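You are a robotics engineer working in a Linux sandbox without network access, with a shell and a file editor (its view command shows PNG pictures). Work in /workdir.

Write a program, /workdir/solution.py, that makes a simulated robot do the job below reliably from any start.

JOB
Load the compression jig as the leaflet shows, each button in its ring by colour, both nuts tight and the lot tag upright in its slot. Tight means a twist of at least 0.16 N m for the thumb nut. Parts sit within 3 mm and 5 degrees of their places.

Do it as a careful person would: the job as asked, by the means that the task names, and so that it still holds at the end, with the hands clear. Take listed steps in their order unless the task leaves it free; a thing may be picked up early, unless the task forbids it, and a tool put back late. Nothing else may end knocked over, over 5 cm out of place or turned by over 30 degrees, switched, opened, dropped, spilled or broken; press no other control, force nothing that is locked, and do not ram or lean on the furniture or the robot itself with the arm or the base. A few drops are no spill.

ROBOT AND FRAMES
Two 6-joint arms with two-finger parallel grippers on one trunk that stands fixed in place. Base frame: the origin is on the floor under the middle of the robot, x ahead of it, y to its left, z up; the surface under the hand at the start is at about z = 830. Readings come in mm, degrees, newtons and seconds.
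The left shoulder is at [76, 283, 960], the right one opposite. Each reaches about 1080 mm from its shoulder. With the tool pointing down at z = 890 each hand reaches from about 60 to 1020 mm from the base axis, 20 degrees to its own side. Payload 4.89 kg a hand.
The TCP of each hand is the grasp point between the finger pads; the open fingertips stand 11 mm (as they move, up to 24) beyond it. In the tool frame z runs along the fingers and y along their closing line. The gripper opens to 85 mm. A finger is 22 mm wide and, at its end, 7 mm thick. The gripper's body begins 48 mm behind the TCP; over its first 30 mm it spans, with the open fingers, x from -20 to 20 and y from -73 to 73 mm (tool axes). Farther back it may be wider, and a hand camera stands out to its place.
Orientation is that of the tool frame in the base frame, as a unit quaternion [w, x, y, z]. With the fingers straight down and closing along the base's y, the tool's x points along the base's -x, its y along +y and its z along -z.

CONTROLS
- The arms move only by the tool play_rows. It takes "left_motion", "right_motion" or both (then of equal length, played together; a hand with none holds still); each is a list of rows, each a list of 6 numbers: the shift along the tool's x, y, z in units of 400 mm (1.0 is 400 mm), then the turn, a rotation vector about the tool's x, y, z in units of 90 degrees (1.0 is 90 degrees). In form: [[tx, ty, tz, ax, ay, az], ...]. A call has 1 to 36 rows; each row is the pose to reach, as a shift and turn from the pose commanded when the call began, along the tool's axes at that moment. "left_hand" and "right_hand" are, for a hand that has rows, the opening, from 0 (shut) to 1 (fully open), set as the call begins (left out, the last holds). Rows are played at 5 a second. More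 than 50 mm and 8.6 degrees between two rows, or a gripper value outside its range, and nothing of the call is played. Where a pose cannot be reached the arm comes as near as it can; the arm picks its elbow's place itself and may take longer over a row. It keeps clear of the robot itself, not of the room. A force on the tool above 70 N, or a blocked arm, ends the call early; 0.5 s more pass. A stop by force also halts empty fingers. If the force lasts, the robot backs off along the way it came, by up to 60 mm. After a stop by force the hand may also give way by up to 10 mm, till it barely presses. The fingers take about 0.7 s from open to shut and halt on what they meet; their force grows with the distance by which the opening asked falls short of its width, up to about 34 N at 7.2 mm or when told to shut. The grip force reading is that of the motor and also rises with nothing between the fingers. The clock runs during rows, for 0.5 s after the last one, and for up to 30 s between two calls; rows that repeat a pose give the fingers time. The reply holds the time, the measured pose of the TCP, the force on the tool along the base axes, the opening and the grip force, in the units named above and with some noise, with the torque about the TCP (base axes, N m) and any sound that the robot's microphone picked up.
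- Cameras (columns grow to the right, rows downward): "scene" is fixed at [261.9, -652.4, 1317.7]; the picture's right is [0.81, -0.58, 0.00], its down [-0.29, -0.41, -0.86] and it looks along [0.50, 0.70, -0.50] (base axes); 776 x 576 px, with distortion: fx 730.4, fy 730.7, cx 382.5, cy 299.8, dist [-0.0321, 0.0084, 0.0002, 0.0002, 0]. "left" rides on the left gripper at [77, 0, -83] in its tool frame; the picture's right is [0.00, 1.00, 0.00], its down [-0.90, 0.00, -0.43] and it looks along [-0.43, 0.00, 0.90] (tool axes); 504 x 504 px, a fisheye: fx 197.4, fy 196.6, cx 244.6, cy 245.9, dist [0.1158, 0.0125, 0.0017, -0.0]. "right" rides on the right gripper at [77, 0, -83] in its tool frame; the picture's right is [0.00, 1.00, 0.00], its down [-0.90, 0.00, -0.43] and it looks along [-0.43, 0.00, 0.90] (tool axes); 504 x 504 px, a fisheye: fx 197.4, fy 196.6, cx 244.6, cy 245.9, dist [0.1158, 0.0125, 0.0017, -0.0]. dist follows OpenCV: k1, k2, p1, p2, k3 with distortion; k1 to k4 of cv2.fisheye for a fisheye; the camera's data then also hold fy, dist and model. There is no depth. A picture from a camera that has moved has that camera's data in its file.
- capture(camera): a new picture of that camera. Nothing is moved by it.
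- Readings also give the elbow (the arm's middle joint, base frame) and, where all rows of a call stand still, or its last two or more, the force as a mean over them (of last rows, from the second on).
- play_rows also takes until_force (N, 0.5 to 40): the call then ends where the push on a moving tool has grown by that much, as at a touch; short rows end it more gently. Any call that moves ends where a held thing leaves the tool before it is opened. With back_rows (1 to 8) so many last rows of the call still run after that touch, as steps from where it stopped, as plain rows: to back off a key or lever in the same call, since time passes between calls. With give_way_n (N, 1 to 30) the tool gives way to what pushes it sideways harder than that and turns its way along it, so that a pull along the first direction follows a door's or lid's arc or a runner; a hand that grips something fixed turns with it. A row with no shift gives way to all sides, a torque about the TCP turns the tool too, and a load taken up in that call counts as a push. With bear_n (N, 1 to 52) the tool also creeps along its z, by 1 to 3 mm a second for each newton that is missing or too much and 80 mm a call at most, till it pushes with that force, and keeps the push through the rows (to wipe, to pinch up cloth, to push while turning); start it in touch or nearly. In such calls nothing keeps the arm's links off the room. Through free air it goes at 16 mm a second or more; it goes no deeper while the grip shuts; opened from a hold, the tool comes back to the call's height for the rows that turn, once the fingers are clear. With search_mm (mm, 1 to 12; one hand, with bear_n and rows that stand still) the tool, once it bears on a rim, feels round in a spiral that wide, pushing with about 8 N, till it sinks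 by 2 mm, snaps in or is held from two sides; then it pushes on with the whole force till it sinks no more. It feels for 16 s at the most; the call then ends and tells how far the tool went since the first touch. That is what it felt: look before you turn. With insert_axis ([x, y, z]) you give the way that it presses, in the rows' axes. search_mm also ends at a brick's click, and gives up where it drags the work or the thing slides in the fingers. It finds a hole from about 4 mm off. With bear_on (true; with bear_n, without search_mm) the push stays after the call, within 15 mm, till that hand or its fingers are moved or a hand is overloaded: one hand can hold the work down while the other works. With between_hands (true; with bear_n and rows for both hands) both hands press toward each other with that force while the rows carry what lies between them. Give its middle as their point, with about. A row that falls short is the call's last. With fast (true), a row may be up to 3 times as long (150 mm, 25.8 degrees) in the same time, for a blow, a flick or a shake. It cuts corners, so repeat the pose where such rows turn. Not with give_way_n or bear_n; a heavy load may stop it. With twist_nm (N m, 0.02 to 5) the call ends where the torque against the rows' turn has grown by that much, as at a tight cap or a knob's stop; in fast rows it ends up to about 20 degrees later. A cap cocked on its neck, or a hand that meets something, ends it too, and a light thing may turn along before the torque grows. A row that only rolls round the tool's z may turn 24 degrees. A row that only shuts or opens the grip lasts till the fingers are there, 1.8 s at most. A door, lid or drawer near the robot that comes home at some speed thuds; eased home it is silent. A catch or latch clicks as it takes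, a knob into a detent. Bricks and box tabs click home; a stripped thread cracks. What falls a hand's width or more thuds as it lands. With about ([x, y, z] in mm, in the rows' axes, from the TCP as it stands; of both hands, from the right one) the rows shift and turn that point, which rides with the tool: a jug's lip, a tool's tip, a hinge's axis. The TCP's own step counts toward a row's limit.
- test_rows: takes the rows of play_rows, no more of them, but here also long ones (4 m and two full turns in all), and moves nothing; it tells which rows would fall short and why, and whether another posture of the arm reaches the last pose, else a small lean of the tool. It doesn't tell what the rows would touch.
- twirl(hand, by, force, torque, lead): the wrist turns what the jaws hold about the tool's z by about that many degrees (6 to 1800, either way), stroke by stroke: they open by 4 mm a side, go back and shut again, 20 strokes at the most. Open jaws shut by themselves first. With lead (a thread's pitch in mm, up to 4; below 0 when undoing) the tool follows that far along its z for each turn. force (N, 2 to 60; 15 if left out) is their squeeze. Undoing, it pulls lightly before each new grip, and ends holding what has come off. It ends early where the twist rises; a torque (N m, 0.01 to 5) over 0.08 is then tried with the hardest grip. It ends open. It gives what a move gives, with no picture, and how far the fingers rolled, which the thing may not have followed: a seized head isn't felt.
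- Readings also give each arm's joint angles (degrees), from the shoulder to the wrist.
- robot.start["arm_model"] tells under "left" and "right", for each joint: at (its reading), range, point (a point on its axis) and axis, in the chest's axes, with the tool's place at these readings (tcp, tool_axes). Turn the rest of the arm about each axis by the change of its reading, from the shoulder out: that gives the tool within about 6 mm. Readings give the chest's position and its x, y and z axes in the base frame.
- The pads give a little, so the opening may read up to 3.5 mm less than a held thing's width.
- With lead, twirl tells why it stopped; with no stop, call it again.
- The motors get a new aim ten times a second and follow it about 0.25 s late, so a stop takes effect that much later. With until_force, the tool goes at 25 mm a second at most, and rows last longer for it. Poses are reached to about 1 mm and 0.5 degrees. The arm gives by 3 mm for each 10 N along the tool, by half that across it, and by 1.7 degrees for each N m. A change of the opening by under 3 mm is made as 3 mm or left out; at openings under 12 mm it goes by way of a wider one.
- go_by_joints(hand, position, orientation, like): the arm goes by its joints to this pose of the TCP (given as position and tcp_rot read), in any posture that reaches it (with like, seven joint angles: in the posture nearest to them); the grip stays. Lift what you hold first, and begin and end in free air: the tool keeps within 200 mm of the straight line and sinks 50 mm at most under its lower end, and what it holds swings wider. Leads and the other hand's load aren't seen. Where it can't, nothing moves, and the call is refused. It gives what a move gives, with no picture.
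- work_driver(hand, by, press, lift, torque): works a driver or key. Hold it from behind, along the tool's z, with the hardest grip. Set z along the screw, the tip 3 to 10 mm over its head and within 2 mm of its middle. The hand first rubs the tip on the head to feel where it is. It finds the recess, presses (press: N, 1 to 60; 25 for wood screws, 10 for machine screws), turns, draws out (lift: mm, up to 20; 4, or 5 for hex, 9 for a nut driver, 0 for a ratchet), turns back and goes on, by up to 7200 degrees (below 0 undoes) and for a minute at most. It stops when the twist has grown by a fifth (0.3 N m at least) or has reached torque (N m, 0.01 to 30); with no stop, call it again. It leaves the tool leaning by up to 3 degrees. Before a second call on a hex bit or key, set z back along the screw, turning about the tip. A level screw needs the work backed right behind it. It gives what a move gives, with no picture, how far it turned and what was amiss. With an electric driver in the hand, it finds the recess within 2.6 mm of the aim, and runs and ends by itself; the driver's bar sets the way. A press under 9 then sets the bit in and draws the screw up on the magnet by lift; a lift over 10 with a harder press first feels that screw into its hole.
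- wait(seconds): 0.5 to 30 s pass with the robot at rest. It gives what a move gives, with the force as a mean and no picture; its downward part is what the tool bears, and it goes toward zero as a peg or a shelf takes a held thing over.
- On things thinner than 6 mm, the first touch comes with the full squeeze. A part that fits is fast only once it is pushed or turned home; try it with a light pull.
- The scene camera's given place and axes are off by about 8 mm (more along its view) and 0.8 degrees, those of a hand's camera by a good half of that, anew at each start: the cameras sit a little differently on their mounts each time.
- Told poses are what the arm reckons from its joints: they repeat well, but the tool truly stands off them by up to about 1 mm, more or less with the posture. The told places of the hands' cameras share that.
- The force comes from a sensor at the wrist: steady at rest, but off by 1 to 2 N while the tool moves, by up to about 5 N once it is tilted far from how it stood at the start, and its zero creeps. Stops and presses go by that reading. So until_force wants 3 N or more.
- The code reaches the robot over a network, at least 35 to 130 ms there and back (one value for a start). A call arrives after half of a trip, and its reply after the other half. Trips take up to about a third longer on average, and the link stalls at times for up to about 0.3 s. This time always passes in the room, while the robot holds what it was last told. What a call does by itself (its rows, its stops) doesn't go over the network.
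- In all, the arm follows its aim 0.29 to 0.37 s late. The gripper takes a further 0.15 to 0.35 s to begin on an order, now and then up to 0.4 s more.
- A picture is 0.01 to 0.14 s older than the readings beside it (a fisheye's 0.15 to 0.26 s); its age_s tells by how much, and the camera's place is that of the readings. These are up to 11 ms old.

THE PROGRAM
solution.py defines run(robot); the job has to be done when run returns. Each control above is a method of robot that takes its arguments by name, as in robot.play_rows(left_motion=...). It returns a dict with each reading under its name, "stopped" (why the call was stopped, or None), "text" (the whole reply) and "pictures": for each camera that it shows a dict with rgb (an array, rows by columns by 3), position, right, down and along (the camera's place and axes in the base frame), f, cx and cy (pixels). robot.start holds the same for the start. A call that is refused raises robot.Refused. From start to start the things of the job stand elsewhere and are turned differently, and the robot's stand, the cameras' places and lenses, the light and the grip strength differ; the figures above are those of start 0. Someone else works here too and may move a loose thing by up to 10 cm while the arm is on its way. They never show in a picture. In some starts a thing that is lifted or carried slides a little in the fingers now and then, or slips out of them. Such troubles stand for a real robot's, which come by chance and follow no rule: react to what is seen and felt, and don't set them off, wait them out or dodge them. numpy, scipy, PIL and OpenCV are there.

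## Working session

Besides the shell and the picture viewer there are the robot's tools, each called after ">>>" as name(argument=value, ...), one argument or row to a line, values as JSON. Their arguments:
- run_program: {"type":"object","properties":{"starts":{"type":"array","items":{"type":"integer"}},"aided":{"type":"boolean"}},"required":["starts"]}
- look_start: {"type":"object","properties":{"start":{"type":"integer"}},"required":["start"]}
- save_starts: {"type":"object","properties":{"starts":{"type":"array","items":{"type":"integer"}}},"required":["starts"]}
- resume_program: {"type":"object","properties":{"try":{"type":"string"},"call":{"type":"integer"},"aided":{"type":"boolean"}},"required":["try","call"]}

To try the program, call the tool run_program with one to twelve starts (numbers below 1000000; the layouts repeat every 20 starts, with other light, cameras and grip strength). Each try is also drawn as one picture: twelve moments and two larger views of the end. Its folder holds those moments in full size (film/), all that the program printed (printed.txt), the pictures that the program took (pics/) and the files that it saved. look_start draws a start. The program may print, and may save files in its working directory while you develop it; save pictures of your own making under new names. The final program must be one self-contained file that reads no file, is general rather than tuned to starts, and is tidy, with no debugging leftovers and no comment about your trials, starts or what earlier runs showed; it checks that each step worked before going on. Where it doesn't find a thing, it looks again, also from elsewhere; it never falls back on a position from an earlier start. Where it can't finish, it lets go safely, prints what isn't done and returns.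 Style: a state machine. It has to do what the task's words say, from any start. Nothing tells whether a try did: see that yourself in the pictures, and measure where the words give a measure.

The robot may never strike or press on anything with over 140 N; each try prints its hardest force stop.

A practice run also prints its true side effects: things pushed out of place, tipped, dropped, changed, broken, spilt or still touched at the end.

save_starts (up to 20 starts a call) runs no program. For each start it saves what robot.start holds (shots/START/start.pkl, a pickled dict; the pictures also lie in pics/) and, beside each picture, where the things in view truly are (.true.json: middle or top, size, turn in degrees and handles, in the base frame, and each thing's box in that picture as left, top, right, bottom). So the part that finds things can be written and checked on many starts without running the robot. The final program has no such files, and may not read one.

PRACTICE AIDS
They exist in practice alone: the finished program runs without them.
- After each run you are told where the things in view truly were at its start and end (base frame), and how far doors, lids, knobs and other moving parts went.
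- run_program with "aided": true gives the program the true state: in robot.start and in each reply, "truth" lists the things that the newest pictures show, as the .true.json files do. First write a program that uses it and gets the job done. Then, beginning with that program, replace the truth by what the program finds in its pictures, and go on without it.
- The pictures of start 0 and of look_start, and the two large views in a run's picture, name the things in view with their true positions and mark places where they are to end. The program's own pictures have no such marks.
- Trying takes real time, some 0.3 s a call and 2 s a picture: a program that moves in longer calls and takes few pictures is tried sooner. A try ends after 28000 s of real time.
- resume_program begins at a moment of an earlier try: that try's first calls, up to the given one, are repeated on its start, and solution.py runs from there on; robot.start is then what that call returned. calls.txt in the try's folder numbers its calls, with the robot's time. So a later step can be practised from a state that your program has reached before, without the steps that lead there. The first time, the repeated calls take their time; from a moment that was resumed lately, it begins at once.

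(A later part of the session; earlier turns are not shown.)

```bash
cd /workdir; cat dev/src/h_job.py
```

```text
# ----------------------------------------------------------------- the job

class State(Enum):
    SURVEY = auto()
    NEXT = auto()
    FIND = auto()
    SEARCH = auto()
    DRAG = auto()
    PICK = auto()
    SET_ASIDE = auto()
    HAND_OVER = auto()
    CARRY = auto()
    FIT = auto()
    TIGHTEN = auto()
    REGRIP = auto()
    UNSCREW = auto()
    CHECK = auto()
    RECOVER = auto()
    FINISH = auto()
    DONE = auto()


# How often one step may enter a state before the job is given up.
PATIENCE = {State.SURVEY: 3, State.FIND: 40, State.SEARCH: 6, State.PICK: 12, State.CARRY: 14,
            State.REGRIP: 5, State.UNSCREW: 3, State.CHECK: 14, State.RECOVER: 14}


class Job:
    """The state machine; each state is the method of its name and gives the next state."""

    def __init__(self, robot):
        self.robot = robot
        self.hands = [Hand(robot, "left"), Hand(robot, "right")]
        self.hand = self.hands[0]
        self.bench = Bench()
        self.steps = leaflet()
        self.visits = Counter()
        self.step = None
        self.part = None      # the sighting of the part in work
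        self.views = []       # the close views of that part
        self.blocked = []     # grasps that have failed on it
        self.held = None      # its pose in the tool's frame, while it is held
        self.lost_at = None   # where a part was last known to be

    def run(self):
        state = State.SURVEY
        while state is not State.DONE:
            self.visits[self.step, state] += 1
            if self.visits[self.step, state] > PATIENCE.get(state, np.inf):
                print(f"{self.step or 'survey'}: giving up at {state.name}")
                state = State.FINISH
            try:
                state = getattr(self, state.name.lower())()
            except (Setback, self.robot.Refused) as setback:
                print(f"{self.step or 'survey'}: {setback}")
                state = State.RECOVER

    # The states.

    def survey(self):
        """Look over the bench, calibrate both cameras and take stock."""
        bench = self.bench
        bench.views, ringed = [], []
        for hand in self.hands:
            views, seen = self.sweep(self.use(hand), 50 * (self.visits[None, State.SURVEY] - 1))
            bench.views += views
            ringed += seen
        ringed = sorted(distinct(ringed, 40), key=lambda part: (part.kind is PLATEN, part.middle[0]))
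        for hand in reversed(self.hands):
            for part in ringed:
                wanted = not hand.eye.calibrated or part.kind is JIG and bench.jig is None
                if wanted and hand.reaches(Pose.downward(*part.middle[:2], POST_TOP + 40)):
                    self.calibrate_on(self.use(hand), part)
            if not hand.eye.calibrated:
                raise Setback(f"the {hand.name} camera could not be calibrated")
        if bench.jig is None:
            raise Setback("the jig was not found")
        self.take_stock(bench.views)
        bench.measure()
        return State.NEXT

    def next(self):
        to_do = [step for step in self.steps if step not in self.bench.done]
        if not to_do:
            return State.FINISH
        self.step = to_do[0]
        self.blocked = []
        return State.FIND

    def find(self):
        """Take a close look at the most promising sighting of the part that is needed."""
        bench = self.bench
        plans = [(part, self.plan(part, self.hands)) for part in bench.stock if self.needed(part)]
        plans = [(part, plan) for part, plan in plans if plan]
        if not plans:
            return State.SEARCH
        guess, plan = max(plans, key=lambda entry: entry[0].score + 0.2 * entry[1].direct + bench.astray(entry[0]))
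        plain = guess.score > 0.45 and guess.level
        yaws = self.two_sides(State.FIND, 50) if plain else (-90, -30, 30, 90)
        self.views = self.use(plan.hand).look_around(guess.middle, yaws)
        bench.forget(guess)
        self.part = self.identify(self.views, guess)
        if self.part is None or self.part.score < 0.21:
            if guess.score > 0.3:
                self.lost_at = guess.middle
            return State.FIND
        bench.note([self.part])
        if not (self.part in bench.stock and self.needed(self.part) and self.plan(self.part, [self.hand])):
            return State.FIND
        return State.DRAG if self.awkward(self.part) else State.PICK

    def search(self):
        """Look again for what is missing: first where it was lost, then everywhere, each time from new places."""
        self.bench.tumbled = True
        if self.lost_at is None:
            for hand in self.hands:
                views, _ = self.sweep(self.use(hand), 55 * self.visits[self.step, State.SEARCH] % 160 - 40)
                self.take_stock(views)
        else:
            hand = self.use(self.nearest_hands(self.lost_at)[0])
            x, y = min(self.lost_at[0], self.bench.back - 40), self.lost_at[1]
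            self.lost_at = None
            self.take_stock([hand.look_from((x + dx, y + dy), LOOKOUT - 30, yaw) for dx, dy, yaw in (
                (-60, -10, 90), (40, -10, 90), (40, 0, 0), (40, 10, -90), (-60, 10, -90))])
        return State.NEXT

    def drag(self):
        """Draw an awkward part into the open, with the shut fingertips on its top."""
        hand, part = self.hand, self.part
        way = open_side(self.views, part)
        tool = Pose.downward(*part.middle, wrap(way + 90, 180)).shifted((finger_reach(0) - 3) * UP)
        self.blocked = []
        hand.travel(tool.at_height(OVERHEAD), 0)
        if hand.feel(tool):
            hand.play([hand.pose.shifted(far * heading(way)) for far in range(0, 31, 2)], bear_n=4)
            self.bench.forget(part)
            self.bench.note([Sighting(part.kind, part.pose.shifted(30 * heading(way)), part.score, part.colour)])
        hand.rise(OVERHEAD)
        return State.FIND

    def pick(self):
        """Come down over the part and take it."""
        hand, part = self.hand, self.part
        grasp = self.plan(part, [hand]).grasp
        hand.travel(grasp.at_height(OVERHEAD), grasp_opening(part.kind), settle=1)
        self.blocked.append(grasp)
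        hand.feel(grasp, settle=2)
        short = np.linalg.norm(hand.pose.p - grasp.p) > 2.8
        depth = -part.pose.local(hand.pose.apply((0, 0, finger_reach(hand.opening))))[2]
        if short and (part.kind is not PLATEN or depth < 3):
            raise Setback("something is in the way of the fingers")
        self.bench.forget(part)
        self.held = in_tool(hand.pose, part)
        self.held.p[1] = 0.0
        if short or part.kind is FALLEN_TAG:
            hand.pinch()
        else:
            hand.grip(0)
        if not hand.grips(part.kind, part.on_edge):
            raise Setback("the part is not between the fingers")
        if not self.lift():
            return State.CHECK
        self.blocked = []
        square = hand.holds(part.kind) and (part.level or part.kind in (PLATEN, TAG))
        if not (square and self.direct(hand, part, self.held)):
            return State.SET_ASIDE
        return State.HAND_OVER if part.kind is FALLEN_TAG or part.upturned else State.CARRY

    def set_aside(self):
        """Put the held part down, to be taken afresh: flat, and where both hands can get it."""
        hand, kind = self.hand, self.part.kind
        spot = self.part.pose if kind in (PLATEN, TAG) else self.resting_place(kind)
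        if kind.round:
            lean = wrap(np.degrees(np.arctan2(self.held.R[0, 2], -self.held.R[2, 2])), 180)
            most = 35 if abs(lean) > 55 else 25
            tool = Pose.downward(0, 0, 0) @ Pose(R=turn((0, np.clip(lean, -most, most), 0)))
            goal = tool.shifted(spot.p - UP * kind.rim / 2 - (tool @ self.held).apply((0, 0, -kind.rim / 2)))
        else:
            ways = (spot,) if kind is FALLEN_TAG else (spot, spot @ HALF_TURN)
            goal = min((way @ self.held.inverse() for way in ways),
                       key=lambda pose: abs(wrap(pose.yaw - hand.pose.yaw)))
        hand.travel(goal.at_height(self.carrying_height()), settle=0)
        if not hand.feel(goal.shifted(-8 * UP)):
            raise Setback("the part has not touched down")
        self.let_go()
        self.bench.note([Sighting(kind, spot, 1, self.part.colour)])
        return State.FIND

    def hand_over(self):
        """Pass a fallen tag or an upturned nut to the other hand, which takes it by its top."""
        giver, taker, kind = self.hand, self.partner(self.hand), self.step.kind
        spot = self.resting_place(kind)
        meeting = np.array([max(self.bench.front + 60, 520), 0, BENCH + 210])
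        lean = (FACE_TO_FACE if kind is NUT else 45) * taker.side
        top = self.held.apply((FALLEN_TAG.length / 2, 0, -1)) if kind is TAG else self.held.p
        offer = Pose(meeting, turn((lean, 0, 0))) @ Pose.downward(0, 0, 0, 90 * taker.side) @ Pose(-top)
        take = Pose(meeting, turn((-lean, 0, 0))) @ plain_hold(kind).inverse()
        back = Pose((0, 0, -70))
        giver.travel(Pose.downward(*offer.p, 90 * taker.side), settle=0)
        giver.move(offer, settle=3)
        taker.travel(Pose.downward(*(take @ back).p), grasp_opening(kind), settle=0)
        taker.move(take @ back, settle=3)
        taker.feel(take.shifted(giver.pose.apply(top) - meeting), settle=2)
        with contextlib.suppress(Setback):  # the giver may lose its hold as these fingers shut
            taker.grip(0)
        if taker.holds(kind):
            self.hand, self.part, self.held = taker, Sighting(kind, spot, 1), plain_hold(kind)
        self.partner(self.hand).grip(55)
        for hand in (taker, giver):
            hand.move(hand.pose @ back, settle=0)
        for hand, yaw in ((taker, 0), (giver, 90 * taker.side)):
            hand.move(Pose.downward(*hand.pose.p, yaw), settle=0)
        self.use(self.hand)
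        return State.CARRY if self.hand is taker and self.seating(taker, self.held) else State.SET_ASIDE

    def carry(self):
        """Bring the part over its seat, and see how it is held and where the jig is."""
        hand, kind = self.hand, self.part.kind
        over = self.seating(hand, self.held).at_height(self.carrying_height())
        if kind is PLATEN:  # straight over the jig it would hide it
            over = over @ Pose((0, np.copysign(30, over.local(hand.shoulder)[1]), 0))
        hand.travel(over)
        view = hand.look()
        if kind is not TAG:
            seen = locate_held(view, kind, self.held)
            self.held = in_tool(view.tool, seen, level=seen.pose.tilt < 12)
            if seen.pose.tilt >= 12:
                return State.SET_ASIDE
        if not self.track_jig([view]):
            self.relocate_jig()
        return State.FIT if hand.holds(kind) and self.seating(hand, self.held) else State.SET_ASIDE

    def fit(self):
        """Lower the part into its seat; where it meets a rim, let it find its way in."""
        hand, step = self.hand, self.step
        goal = self.seating(hand, self.held)
        rim = {BUTTON: step.floor, TAG: SLOT_TOP}.get(step.kind, POST_TOP) - step.floor
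        home = NUT_TRAVEL if step.kind is NUT else 0.0
        hand.move(goal.at_height(self.carrying_height()))
        if step.kind is TAG:
            self.lead_in(goal)
        hand.feel(goal.shifted(-9 * UP))
        for options, over in (({"give_way_n": 3}, home), ({"search_mm": 4}, rim - 4), ({"give_way_n": 3}, home)):
            if step.kind is not BUTTON and max(over, home) + 1.5 < hand.pose.p[2] - goal.p[2] < rim + 10:
                hand.press(8, **options)
                hand.feel(hand.pose.at_height(goal.p[2] - 9))
        short, aside = hand.pose.p[2] - goal.p[2] - home, gap(hand.pose.p, goal.p)
        if not (-7 if step.kind is NUT else -10) < short < (10 if step.kind is TAG else 7) or aside > 5:
            raise Setback(f"the part stops {short:.0f} mm over its seat and {aside:.0f} mm beside it")
        if step.kind is NUT:
            if not hand.catch_thread():
                raise Setback("the nut has not caught its thread")
            self.held = None
            return State.TIGHTEN
        felt = step.kind is SPACER and hand.holds(SPACER) and abs(short) < 3  # the post must be in its bore
        self.let_go()
        if felt:
            self.bench.complete(step)
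        return State.NEXT if felt else State.CHECK

    def tighten(self):
        """Run the nut down its post until it takes the full twist."""
        hand = self.hand
        post = hand.pose.p
        for _ in range(5):
            if hand.twirl(720) or not hand.grips(NUT):
                hand.rise(OVERHEAD)
                return State.CHECK
            hand.move(Pose.downward(*post[:2], hand.pose.p[2]))
        print(f"{self.step}: it does not come tight")
        return State.UNSCREW

    def regrip(self):
        """Go back to a nut that stands high on its post: to run it down, or failing that to take it off."""
        grasp = grasp_pose(self.part, 0)
        self.hand.travel(grasp.at_height(OVERHEAD), grasp_opening(NUT))
        self.hand.feel(grasp)
        return State.TIGHTEN if self.visits[self.step, State.REGRIP] % 2 else State.UNSCREW

    def unscrew(self):
        """Take the nut between the fingers off its post, to be put on afresh."""
        hand = self.hand
        post = hand.pose.p
        for _ in range(5):
            if hand.twirl(-720):
                self.held = plain_hold(NUT)
                return State.RECOVER
            hand.move(Pose.downward(*post[:2], hand.pose.p[2]))
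        print(f"{self.step}: it does not come off")
        return State.FINISH

    def check(self):
        """See that the part sits where it belongs, and that the buttons beside it still do."""
        bench, step = self.bench, self.step
        yaws = tag_yaws(bench.jig) if step.kind is TAG else self.two_sides(State.CHECK, 40)
        views = self.hand.look_around(bench.jig.p if step.kind is BUTTON else (bench.jig @ step.seat).p, yaws)
        if not self.track_jig(views) and self.relocate_jig() > 5:
            return State.CHECK
        bench.complete(step)
        following = State.NEXT
        to_see = bench.buttons(step.floor) if step.kind is BUTTON else [step]
        while to_see:
            other = to_see.pop()
            seat = bench.jig @ other.seat
            seen = locate_seated(views, other.kind, seat)
            there = is_there(views, seen, seat)
            if there and sits_right(views, seen, seat):
                continue
            print(f"{other}: it does not sit right")
            bench.done.remove(other)
            if not there:
                self.lost_at, following = seat.p, State.SEARCH
                to_see += bench.buttons(other.floor - BUTTON.height) if other.kind is PLATEN else []
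            elif other.kind is NUT:
                self.part, following = seen, State.REGRIP
            else:
                bench.note([Sighting(other.kind, seen.pose, 1, other.colour)])
        return following

    def recover(self):
        """Get the hand clear, with or without its part, and look for a part that has got away."""
        hand = self.hand
        if self.step is None:
            hand.rise(LOOKOUT)
            return State.SURVEY
        if self.held is None:
            hand.rise(OVERHEAD)
            return State.FIND
        hand.grip(0)
        if not hand.grips(self.part.kind, self.part.on_edge):
            self.let_go()  # the fingers may have shut on something else
            if self.bench.on_jig(hand.pose.p, 20):
                return State.CHECK
            self.lost_at = hand.pose.p
            return State.SEARCH
        self.use(hand)
        if not self.lift():
            return State.CHECK
        upright = self.part.kind is self.step.kind and self.part.level and not self.part.upturned
        again = self.visits[self.step, State.RECOVER] % 2 and upright and self.seating(hand, self.held)
        return State.CARRY if again else State.SET_ASIDE

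    def finish(self):
        """Put down what is still held, get the hands clear and tell what is left undone."""
        actions = [self.set_aside] if self.held is not None else []
        for action in actions + [hand.park for hand in self.hands]:
            try:
                action()
            except (Setback, self.robot.Refused) as setback:
                print(f"While clearing away: {setback}")
        for step in self.steps:
            if step not in self.bench.done:
                print(f"Not done: {step}")
        return State.DONE

    # Looking.

    def two_sides(self, state, spread):
        """The yaws for a pair of views; they change each time a state is repeated, as a glare may spoil one."""
        middle = (-30, 0, 30)[self.visits[self.step, state] % 3]
        return middle - spread, middle + spread

    def sweep(self, hand, offset):
        """Views over this hand's half of the bench, and the jig and platens in them."""
        views, ringed = [], []
        rows, places = [500, 690], [470, 310, 150, -10]
        for x in rows:
            for y in places:
                views.append(hand.look_from((x, hand.side * (y + offset)), LOOKOUT, -90 * hand.side))
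                ringed += ringed_parts(views[-1])
            places.reverse()
            farthest = max((part.middle[0] for part in ringed), default=0)
            if len(rows) == 2 and x == rows[-1] and farthest > x + 70:
                rows.append(farthest - 10)
        return views, ringed

    def calibrate_on(self, hand, part):
        x, y, _ = part.middle
        views = [hand.look_from((x + dx, y + dy), OVERHEAD + dz, yaw) for dx, dy, dz, yaw in (
            (0, 0, 0, -85), (0, 0, 0, 0), (0, 0, 0, 85), (-40, 40, 40, 30), (-40, -40, -20, -30))]
        top = BASE_TOP if part.kind is JIG else TRAY + 16
        pose = calibrate(views, part.kind, Pose.level(x, y, top, part.pose.yaw))
        if pose and part.kind is JIG:
            self.bench.jig = face_slot(views, pose)

    def take_stock(self, views):
        bench = self.bench
        ringed = distinct([part for view in views for part in ringed_parts(view)], 40)
        bench.note(part for part in ringed if part.kind is PLATEN and gap(part.middle, bench.jig.p) > 10)
        bench.note(loose_parts(views, bench))

    def identify(self, views, guess):
        """What these views show at the place of an earlier sighting."""
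        if guess.kind is PLATEN:
            pose = align(views, PLATEN.outline, guess.pose, (LOOSE, LOOSE, 10, 3, 3, LOOSE), (5, 3, 2, 1.5))
            score = min(support([view], PLATEN.outline, pose) for view in views)
            return Sighting(PLATEN, pose, score) if score > 0.72 else None
        slot = self.bench.jig @ self.steps[-1].seat
        if guess.kind is TAG and gap(guess.middle, slot.p) < 20:
            tag = locate_seated(views, TAG, slot)
            return tag if is_there(views, tag, slot) else None
        if guess.kind.round:
            return identify_round(views, guess.middle, self.bench, within=12)
        return identify_tag(views, guess.middle, self.bench)

    def track_jig(self, views):
        """Whether the jig still stands where it did; several views also follow its creep."""
        bench = self.bench
        for view in views:
            if self.step.floor > BASE_TOP or self.step.kind is TAG:
                view.cover(bench.jig.at_height(max(self.step.floor, POST_TOP - 12)), PLATEN)
            if self.held is not None:
                view.cover(view.tool @ self.held, self.part.kind)
        shifts = level_grid((0, 0), 30, 30, 0, 1.5).reshape(-1, 3)
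        scores = np.mean([view.match(LOADED_JIG.outline, bench.jig, shifts) for view in views], axis=0)
        there = scores.max() > 0.45 and np.linalg.norm(shifts[scores.argmax()]) < 2.5
        if there and len(views) > 1:
            bench.jig = align(views, LOADED_JIG.outline, bench.jig, (0.3, 0.3, 0.01, 0.01, 0.01, 0.2), (2, 1.5))
        for view in views:
            view.covers.clear()
        return there

    def relocate_jig(self):
        """Look at the jig from both sides, past what the hand holds; gives how far it has been moved."""
        before = self.bench.jig
        opening = 85 if self.held is None else None
        views = [self.hand.look_from(before.p + (0, y, 0), LOOKOUT - 30, 0, opening) for y in (-130, 130)]
        if not self.track_jig(views):
            places = level_grid((0, 0), 100, 100, 0, 20).reshape(-1, 3)
            poses = [before @ Pose.level(*place, yaw) for place in places for yaw in range(-40, 41, 4)]
            self.bench.jig = locate(views, LOADED_JIG, poses, 10).pose.at_height(BASE_TOP)
            if not self.track_jig(views):
                self.bench.jig = before
                raise Setback("the jig is not to be seen")
        return gap(before.p, self.bench.jig.p)

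    # Planning and handling.

    def partner(self, hand):
        return self.hands[1 - self.hands.index(hand)]

    def use(self, hand):
        """Work with this hand, the other one being out of its way."""
        self.partner(hand).park()
        self.hand = hand
        return hand

    def nearest_hands(self, point):
        return sorted(self.hands, key=lambda hand: gap(hand.shoulder, point))

    def needed(self, part):
        """Whether it is the step's part, or stands so steeply that it has to be laid flat to tell."""
        steep = part.kind.round and part.pose.tilt > 50 and part.score > 0.21
        return steep or (part.kind.name, part.colour) == (self.step.kind.name, self.step.colour)

    def awkward(self, part):
        """Whether the fingers have failed to get round a part, or it is a fallen tag that doesn't lie flat."""
        failures = sum(gap(grasp.p, part.middle) < 20 for grasp in self.blocked)
        hemmed_in = part.kind is not TAG and failures >= (4 if self.bench.on_jig(part.middle) else 2)
        return hemmed_in or part.kind is FALLEN_TAG and not part.level

    def carrying_height(self):
        """The TCP's height at which the held part clears the jig."""
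        return POST_TOP + 16 + self.part.kind.height + self.held.p[2]

    def seating(self, hand, held):
        """The tool's pose that has a part held like this in its seat, if the hand gets there."""
        if self.step.kind.round and held.tilt > 12:
            return None
        seat = self.bench.jig @ self.step.seat
        seats = [Pose(seat.p)] if self.step.kind is NUT else [seat, seat @ HALF_TURN]
        poses = [seat @ held.inverse() for seat in seats]
        lift = (POST_TOP + 16 - self.step.floor) * UP
        poses = [pose for pose in poses if abs(pose.yaw) < YAW_LIMIT and hand.reaches(pose.shifted(lift))]
        return min(poses, key=lambda pose: abs(pose.yaw), default=None)

    def direct(self, hand, part, held):
        """Whether a part that is held like this gets to its seat without being put down."""
        if part.kind is FALLEN_TAG:
            return held.R[0, 0] < 0 and self.seating(self.partner(hand), plain_hold(TAG)) is not None
        return part.upturned or self.seating(hand, held) is not None

    def plan(self, part, hands):
        """How one of these hands can take a part, if possible in a direct way."""
        options = [grasp for grasp in grasps(part, self.views, self.bench)
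                   if not any(alike(grasp, failed, 2, 12) for failed in self.blocked)]
        options.sort(key=lambda grasp: sum(alike(grasp, failed, 20, 40) for failed in self.blocked))
        hands = [hand for hand in self.nearest_hands(part.middle) if hand in hands]
        able = [(hand, grasp) for grasp in options for hand in hands if hand.reaches(grasp.shifted(30 * UP))]
        for hand, grasp in able:
            if self.direct(hand, part, in_tool(grasp, part, level=True)):
                return Plan(hand, grasp, True)
        return Plan(*able[0], False) if able else None

    def resting_place(self, kind):
        """A clear spot for a part near the hand, if possible in reach of the other hand too."""
        spots = [spot for spot in self.bench.clear_spots(kind, self.hand.pose.p)
                 if gap(spot.p, self.hand.shoulder) > ELBOW_ROOM]
        for hands in (self.hands, [self.hand]):
            for spot in spots:
                if all(hand.spare_reach(Pose.downward(*spot.p[:2], OVERHEAD)) > 30 for hand in hands):
                    return spot
        raise Setback("there is no room to lay the part down")

    def lead_in(self, goal):
        """Put one corner of the tag into the slot, bring it to the slot's end, and stand the tag up there."""
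        def tool(along, high, angle, slid=0.0):
            offset = Pose((along, 0, high + slid))
            return goal @ self.held @ offset @ cocked(angle, slid) @ self.held.inverse()

        hand = self.hand
        end = min((-1, 1), key=lambda end: tool(0, 0, 10 * end).tilt + 90 * (not hand.reaches(tool(0, 30, 10 * end))))
        hand.move(tool(-4 * end, 30, 10 * end), settle=0)
        dipped = tool(-4 * end, 8, 10 * end)
        slid = hand.pose.p[2] - dipped.p[2] + 2 if hand.feel(dipped) else 0.0
        path = ((-4, 10), (-1, 10), (1.6, 10), (1.6, 10), (1.8, 7), (2, 4), (2.3, 1), (2.3, 1), (0, 0), (0, 0))
        hand.play([tool(along * end, 8, angle * end, slid) for along, angle in path])

    def lift(self):
        """Raise the held part; gives whether it came. What is stuck on the jig is left there."""
        hand, height = self.hand, self.carrying_height()
        if self.bench.on_jig(hand.pose.p) and hand.pose.p[2] < height - 5:
            if hand.move(hand.pose.at_height(height), until_force=10):
                self.let_go()
                return False
        hand.rise(height)
        return True

    def let_go(self):
        hand = self.hand
        hand.grip(self.part.kind.width + 11)
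        self.held = None
        hand.rise(OVERHEAD)


def run(robot):
    Job(robot).run()
```

```bash
cd /workdir; cat dev/src/f_bench.py dev/src/g_hand.py
```

```text
# --------------------------------------------------------------- the bench

class Bench:
    """What is known of the bench: the jig, the loose parts, and where there is room."""

    def __init__(self):
        self.views = []
        self.jig = None
        self.stock = []
        self.done = []
        self.tumbled = False
        self.front, self.back = 0.0, np.inf

    @property
    def deck(self):
        """The height of the topmost plate on the jig."""
        return max([BASE_TOP] + [step.floor + PLATEN.height for step in self.done if step.kind is PLATEN])

    def complete(self, step):
        self.done.append(step)
        self.tumbled = False

    def forget(self, part):
        """Strike out what was seen in this part's place; a small part may lie on a platen."""
        self.stock = [other for other in self.stock
                      if gap(other.middle, part.middle) > 12 or (other.kind is PLATEN) != (part.kind is PLATEN)]

    def note(self, parts):
        """Take parts into the stock, unless they are seated or far away."""
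        seats = [(self.jig @ step.seat).p for step in self.done]
        for part in parts:
            self.forget(part)
            seated = any(np.linalg.norm(part.pose.p - seat) < 6 for seat in seats)
            if not seated and self.spans(part.middle):
                self.stock.append(part)

    def measure(self):
        """Take the depth of the work area from the parts that were clearly seen."""
        clear = [part for part in self.stock if part.score > 0.5 and part.level]
        places = [part.middle[0] for part in clear] + [self.jig.p[0]]
        self.front, self.back = min(places), max(places)
        self.stock, stock = [], self.stock
        self.note(stock)

    def spans(self, point):
        """Whether a point is in or near the work area."""
        return self.front - 250 < point[0] < self.back + 120

    def floors_at(self, point):
        """The heights of what a part at this point may be lying on."""
        tops = [(Sighting(PLATEN, self.jig, 1), {self.deck, self.deck + BUTTON.height}),
                (Sighting(JIG, self.jig, 1), {BASE_TOP})]
        tops += [(part, {part.pose.p[2]}) for part in self.stock if part.kind is PLATEN]
        floors = set()
        for top, heights in tops:
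            if top.overlaps(point):
                floors |= heights
            if top.overlaps(point, -6):
                return sorted(floors)
        return sorted(floors | {BENCH, TRAY})

    def rests(self, kind, point):
        """The poses in which a part may rest over a point; a bare platen has nothing to lean on."""
        poses = resting_poses(kind, point, self.floors_at(point), self.tumbled)
        bare = any(part.kind is PLATEN and part.overlaps(point, -6) for part in self.stock)
        return [pose for pose in poses if not (bare and 1 < pose.tilt < STEEP)]

    def rings(self):
        """The engraved rings on the jig's deck and on the loose platens."""
        tops = [self.jig.at_height(self.deck)] + [part.pose for part in self.stock if part.kind is PLATEN]
        return [top @ Pose((x, 0, 0)) for top in tops for x in (-RING_PITCH, 0, RING_PITCH)]

    def on_jig(self, point, margin=0.0):
        return Sighting(JIG, self.jig, 1).overlaps(point, margin)

    def astray(self, part):
        """Whether a part is in the way on the jig, or may roll off."""
        return part.on_edge or part.score > 0.3 and self.on_jig(part.middle)

    def buttons(self, floor):
        """The steps of the buttons that have been set on this floor."""
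        return [step for step in self.done if step.kind is BUTTON and abs(step.floor - floor) < 1]

    def tall_things(self):
        """Points that the upper parts of the fingers have to stay away from."""
        posts = list(self.jig.apply([(-POST_X, 0, 0), (POST_X, 0, 0)]))
        return posts + [part.middle for part in self.stock if part.kind is TAG]

    def clear_spots(self, kind, near):
        """Level poses on the bare bench with room for a part and the fingers, the nearest first."""
        spacing = 3
        grid = level_grid(((self.front + self.back) / 2, 0), (self.back - self.front) / 2 + 200, 620,
                          BENCH, spacing)
        taken = cv2.blur(clutter(self.views, grid), (3, 3)) > 0.25
        for thing in self.stock + [Sighting(JIG, self.jig, 1)]:
            x, y, _ = np.moveaxis(abs(thing.pose.local(grid)), 2, 0)
            margin = 40 if thing.kind is JIG else 8
            taken |= (x < thing.kind.length / 2 + margin) & (y < thing.kind.width / 2 + margin)
        room = np.ones(((kind.length + 50) // spacing, (kind.width + 50) // spacing), np.uint8)
        free = cv2.dilate(taken.astype(np.uint8), room) == 0
        free &= (grid[..., 0] > self.jig.p[0] - 260) & (grid[..., 0] < self.back - 60) & (abs(grid[..., 1]) < 520)
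        spots = sorted(grid[::3, ::3][free[::3, ::3]], key=lambda spot: gap(spot, near))
        return [Pose.level(*spot[:2], BENCH + kind.height, 90) for spot in spots]


# ------------------------------------------------------------------ grasps

LEANS = {TAG: (0, -12, 12, -24, 24, -34, 34, -42, 42), PLATEN: (0, -8, 8, -15, 15, -22, 22)}
FACE_TO_FACE = 80  # the tilt of both tools as they pass an upturned nut; level wrists would lock


def grasp_pose(part, yaw, aside=0.0, lean=0.0):
    """The tool's pose that has the fingers at their depth on either side of a part."""
    kind = part.kind
    on_bench = (part.level or part.on_edge) and part.middle[2] - resting_height(kind, part.pose.tilt) < BENCH + 7
    lowest = (BENCH if on_bench or kind is FALLEN_TAG else TRAY) + 1.0
    lowest += FINGER_WIDTH / 2 * np.sin(np.radians(abs(lean)))
    tips = max(part.middle[2] + kind.rim / 2 - kind.depth, lowest)
    tool = Pose.downward(*(part.middle + aside * heading(yaw))[:2], tips, yaw)
    return tool @ Pose(R=turn((0, lean, 0))) @ Pose((0, 0, -finger_reach(kind.width)))


def plain_hold(kind):
    """The pose in the tool's frame of an upright part that is taken from straight above."""
    return Pose.downward(0, 0, finger_reach(kind.width) - kind.depth)


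def grasp_opening(kind):
    return kind.width + 14


def both_ways(yaw):
    """The yaws along this line that the wrist can take with the camera not at the back."""
    yaw = wrap(yaw, 180)
    return [way for way in (yaw, yaw - np.copysign(180, yaw)) if abs(way) < YAW_LIMIT]


def grasp_cost(part, grasp, views, bench):
    """How much seems to be in the way of the fingers, and how far off the part's diameter they close."""
    inner, outer = part.kind.width / 2 + 5, grasp_opening(part.kind) / 2 + 11
    pad = level_grid((0, (inner + outer) / 2), FINGER_WIDTH / 2 + 1, (outer - inner) / 2, 0, 2)
    under_tool = Pose.level(*grasp.p[:2], part.middle[2] - 2, grasp.yaw)
    cost = np.mean(clutter(views, under_tool.apply(np.vstack([pad, -pad]))) ** 2)
    for x, y, _ in under_tool.local(bench.tall_things()):
        cost += abs(x) < 22 and 8 < abs(y) < 75
    corners = under_tool.apply([(x, y, 0) for x in (-12, 12) for y in (3 - outer, outer - 3)])
    cost += max(max(bench.floors_at(corner)) for corner in corners) > max(part.middle[2], TRAY)
    askew = abs(grasp.R[:, 1] @ part.pose.R[:, 2])
    return cost + 0.4 * askew + 0.01 * abs(grasp.yaw) / 90 + 0.004 * gap(grasp.p, part.middle)


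def grasps(part, views, bench):
    """The ways to take a part, the best first; a leaning tool reaches farther."""
    kind = part.kind
    if kind is FALLEN_TAG:
        return [grasp_pose(part, yaw, aside) for aside in (0, 7, -7, 14, -14) for yaw in both_ways(part.pose.yaw)]
    if not kind.round:
        return [grasp_pose(part, yaw, lean=lean) for lean in LEANS[kind] for yaw in both_ways(part.pose.yaw)]
    if part.level:
        ways = list(itertools.product(range(-90, 91, 10), (0,) if kind is NUT else (0, -3, 3)))
    else:
        x, y, _ = part.pose.R[:, 2]
        offsets = (itertools.product(range(-90, 90, 15), (0, 4, -4, 8, -8)) if part.on_edge
                   else ((0, 0), (15, 0), (-15, 0), (0, 4), (0, -4)))
        ways = [(yaw, aside) for swing, aside in offsets for yaw in both_ways(np.degrees(np.arctan2(y, x)) + swing)]
    if part.level or part.on_edge:
        ways.sort(key=lambda way: grasp_cost(part, grasp_pose(part, *way), views, bench))
    leans = (2 * (90 - FACE_TO_FACE),) if part.upturned else (0, -14, -25)
    return [grasp_pose(part, *way, lean) for lean in leans for way in ways]


def alike(grasp, other, apart, angle):
    return gap(grasp.p, other.p) < apart and abs(wrap(grasp.yaw - other.yaw, 180)) < angle


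def open_side(views, part):
    """The direction in which the bench beside a part looks clearest; for a tag that isn't flat, across its face."""
    size = np.array([part.kind.length, part.kind.width]) / 2
    around = level_grid((0, 0), *size + 36, 0, 3)
    outside = (abs(around[..., :2]) - size).max(2)
    points = Pose.level(*part.middle, part.pose.yaw).apply(around)
    rough = clutter(views, points) * (outside > 4) / (outside + 10).clip(10)
    toward = unit(points - part.middle)
    ways = range(0, 360, 15)
    if part.kind is FALLEN_TAG and not part.level:
        ways = sorted(ways, key=lambda way: abs(heading(way) @ part.pose.R[:, 2]))[-6:]
    return min(ways, key=lambda way: np.average(rough, weights=(toward @ heading(way)).clip(0) ** 2))


def in_tool(tool, part, level=False):
    """A part's pose in the tool's frame; a round part takes the tool's yaw."""
    R = part.pose.R
    if part.kind.round:
        axis = UP if level else R[:, 2]
        along = unit(np.cross(tool.R[:, 1], axis))
        R = np.c_[along, np.cross(axis, along), axis]
    return tool.inverse() @ Pose(part.pose.p, R)


def locate_held(view, kind, expected):
    """A held part that may have slid down or turned between the pads; expected is in the tool's frame.

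    A button's turn is left out: its plain outline doesn't tell it, and it drops flat anyway.
    """
    tool = view.tool
    pivot = Pose((0, 0, finger_reach(kind.width) - kind.depth / 2))
    slides = np.arange(-2, kind.depth, 0.5)
    guesses = []
    for angle in (0,) if kind is BUTTON else range(-40, 41, 8) if kind.round else range(-12, 13, 3):
        pose = tool @ pivot @ Pose(R=turn((0, angle, 0))) @ pivot.inverse() @ expected
        scores = view.match(kind.outline, pose, -np.outer(slides, UP)) - 0.01 * abs(slides) - 0.005 * abs(angle)
        guesses.append((scores.max(), pose.shifted(-slides[scores.argmax()] * UP)))
    guess = max(guesses, key=lambda option: option[0])[1]
    swing = 0.01 if kind is BUTTON else 2
    play = (0.2, 0.2, 0.5, swing, swing, 0.01) if kind.round else (LOOSE, LOOSE, 2, swing, swing, swing)
    pose = align([view], kind.outline, guess, play, (2, 1.5, 1.5))
    return Sighting(kind, pose, fit_score(view, kind, pose))


# ------------------------------------------------------------------- hands

class Setback(Exception):
    """A step has not gone as planned."""


OVERHEAD = BENCH + 136
LOOKOUT = BENCH + 210
ROW_LIMIT = 36
TOUCH = 4.0

# The arm: both long links stretched, the wrist's sideways offset, its link, and the tool.
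ARM_SPAN, WRIST_ASIDE, WRIST_LINK, TOOL_LENGTH = 817.0, 127.0, 100.0, 242.0
ELBOW_ROOM = 430.0  # nearer to the shoulder than this, the arm can't fold enough for a leaning tool
HAND_ROOM = 140.0  # what the other hand takes up around its parking place


class Hand:
    """One arm with its gripper and its camera."""

    def __init__(self, robot, name):
        self.robot = robot
        self.name = name
        self.side = 1 if name == "left" else -1
        self.reading = robot.start
        self.shoulder = np.add(robot.start["chest position"], robot.start["arm_model"][name]["point"][0])
        self.home = Pose.downward(430, 400 * self.side, LOOKOUT + 40)
        self.eye = Eye(self.pose, robot.start["pictures"][name])

    def read(self, name):
        return self.reading[f"{self.name}_{name}"]

    @property
    def pose(self):
        w, x, y, z = self.read("tcp_rot")
        return Pose(self.read("position"), Rotation.from_quat([x, y, z, w]).as_matrix())

    @property
    def opening(self):
        return float(self.read("grip_width"))

    def grips(self, kind, on_edge=False):
        """Whether such a part may be between the fingers, if perhaps askew; one on its edge also by its faces."""
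        return self.opening > (kind.height - 1.2 if on_edge else max(1, kind.width - 8))

    def holds(self, kind):
        """Whether the fingers stand as far apart as such a part is wide."""
        return self.grips(kind) and -3.5 < self.opening - kind.width < 2.5

    def spare_reach(self, pose):
        """How much farther than this pose the arm could go, till it is stretched or meets the parked hand."""
        wrist = pose.apply((0, 0, -TOOL_LENGTH)) - self.shoulder
        outward = unit(wrist * (1, 1, 0))
        link = unit(np.array([-pose.R[2, 2], pose.R[:, 2] @ outward]))
        ahead = np.sqrt(max(gap(wrist, (0, 0)) ** 2 - WRIST_ASIDE ** 2, 0))
        stretch = np.linalg.norm((ahead, wrist[2]) - WRIST_LINK * link)
        return min(ARM_SPAN - stretch, gap(pose.p, self.home.p * (1, -1, 1)) - HAND_ROOM)

    def reaches(self, pose):
        return self.spare_reach(pose) > 6

    def nearest(self, pose):
        """The pose, leaning outward and then drawn back as far as it is out of reach."""
        outward = unit((pose.p - self.shoulder) * (1, 1, 0))
        while not self.reaches(pose):
            lean = np.cross(outward, UP) * (pose.tilt < 40)
            pose = pose.nudged(np.r_[-outward, lean])
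        return pose

    def play(self, poses, opening=None, **options):
        """Run through the poses; gives whether a touch that was asked for ended that."""
        steps = [self.pose.inverse() @ pose for pose in poses]
        options[f"{self.name}_motion"] = [
            [*(step.p / 400), *(Rotation.from_matrix(step.R).as_rotvec(degrees=True) / 90)] for step in steps]
        if opening is not None:
            options[f"{self.name}_hand"] = float(np.clip(opening / 85, 0, 1))
        self.reading = self.robot.play_rows(**options)
        stopped = self.reading["stopped"]
        if stopped and "as was asked" not in stopped and "search_mm" not in options:
            raise Setback(stopped)
        return bool(stopped)

    def move(self, goal, opening=None, settle=1, **options):
        """Go straight to the goal, easing in and out."""
        start = self.pose
        twist = start.twist_to(goal)
        count = int(1.5 * max(np.linalg.norm(twist[:3]) / 45, np.linalg.norm(twist[3:]) / 8.2)) + 1
        if count + settle > ROW_LIMIT:
            return (self.move(start.nudged(twist / 2), opening, 0, **options)
                    or self.move(goal, None, settle, **options))
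        shares = np.arange(1, count + 1) / count
        poses = [start.nudged(twist * s * s * (3 - 2 * s)) for s in shares]
        return self.play(poses + [goal] * settle, opening, **options)

    def feel(self, goal, settle=1):
        """Go slowly to the goal; gives whether a touch came first."""
        return self.move(goal, settle=settle, until_force=TOUCH)

    def rise(self, z):
        if self.pose.p[2] < z - 2:
            self.move(self.nearest(self.pose.at_height(z)), settle=0)

    def travel(self, goal, opening=None, settle=3):
        """Rise to the goal's height or the clear one, and go across to the goal."""
        self.rise(min(goal.p[2], OVERHEAD))
        if abs(goal.yaw - self.pose.yaw) > 150:
            self.move(Pose.downward(*(self.pose.p + goal.p) / 2, (self.pose.yaw + goal.yaw) / 2), settle=0)
        self.move(self.nearest(goal), opening, settle)

    def park(self):
        if gap(self.pose.p, self.home.p) > 10:
            self.travel(self.home, settle=0)

    def grip(self, opening):
        self.play([self.pose] * 3, opening)

    def press(self, force, **options):
        """Push straight down until nothing gives, then take the push off."""
        rows = 2 if "search_mm" in options else 30
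        self.play([self.pose] * rows, bear_n=force, insert_axis=list(-UP @ self.pose.R), **options)
        if "search_mm" not in options:
            self.move(self.pose.shifted(0.25 * force * UP))

    def pinch(self):
        """Shut the fingers with their tips on the surface."""
        self.play([self.pose] * 8, bear_n=3)
        self.play([self.pose] * 6, 0, bear_n=3)

    def catch_thread(self):
        """Press the held nut onto its post and turn it; gives whether it then resists a pull."""
        self.play([self.pose] * 8, bear_n=5, give_way_n=2)
        self.play([self.pose @ Pose.level(0, 0, 0, angle) for angle in (15, 30, 45, 60)], bear_n=5)
        resting = self.pose
        self.move(resting.shifted(6 * UP), settle=2, until_force=8)
        caught = self.pose.p[2] < resting.p[2] + 2
        if caught:
            self.play([self.pose] * 8, bear_n=5, give_way_n=2)
        return caught

    def twirl(self, by):
        """Turn the nut between the fingers, on or off; gives whether it has come tight, or off."""
        self.reading = self.robot.twirl(hand=self.name, by=by, force=20, torque=NUT_TORQUE * (1 + (by < 0)),
                                        lead=float(np.copysign(THREAD_PITCH, by)))
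        return ("torque asked for" if by > 0 else "come off") in (self.reading["stopped"] or "")

    def look(self):
        picture = self.robot.capture(camera=self.name)["pictures"][self.name]
        return View(self.eye, picture, self.pose.p, self.opening)

    def look_from(self, point, z, yaw, opening=85):
        self.travel(Pose.downward(point[0], point[1], z, yaw), opening)
        return self.look()

    def look_around(self, point, yaws):
        """Close views of a point from several sides, the nearest side first."""
        ordered = sorted(yaws, reverse=self.pose.yaw > np.mean(yaws))
        return [self.look_from(point, OVERHEAD, yaw) for yaw in ordered]


@dataclass
class Plan:
    """A hand, its grasp for a part, and whether that grasp leads on to the seat."""
    hand: Hand
    grasp: Pose
    direct: bool
```

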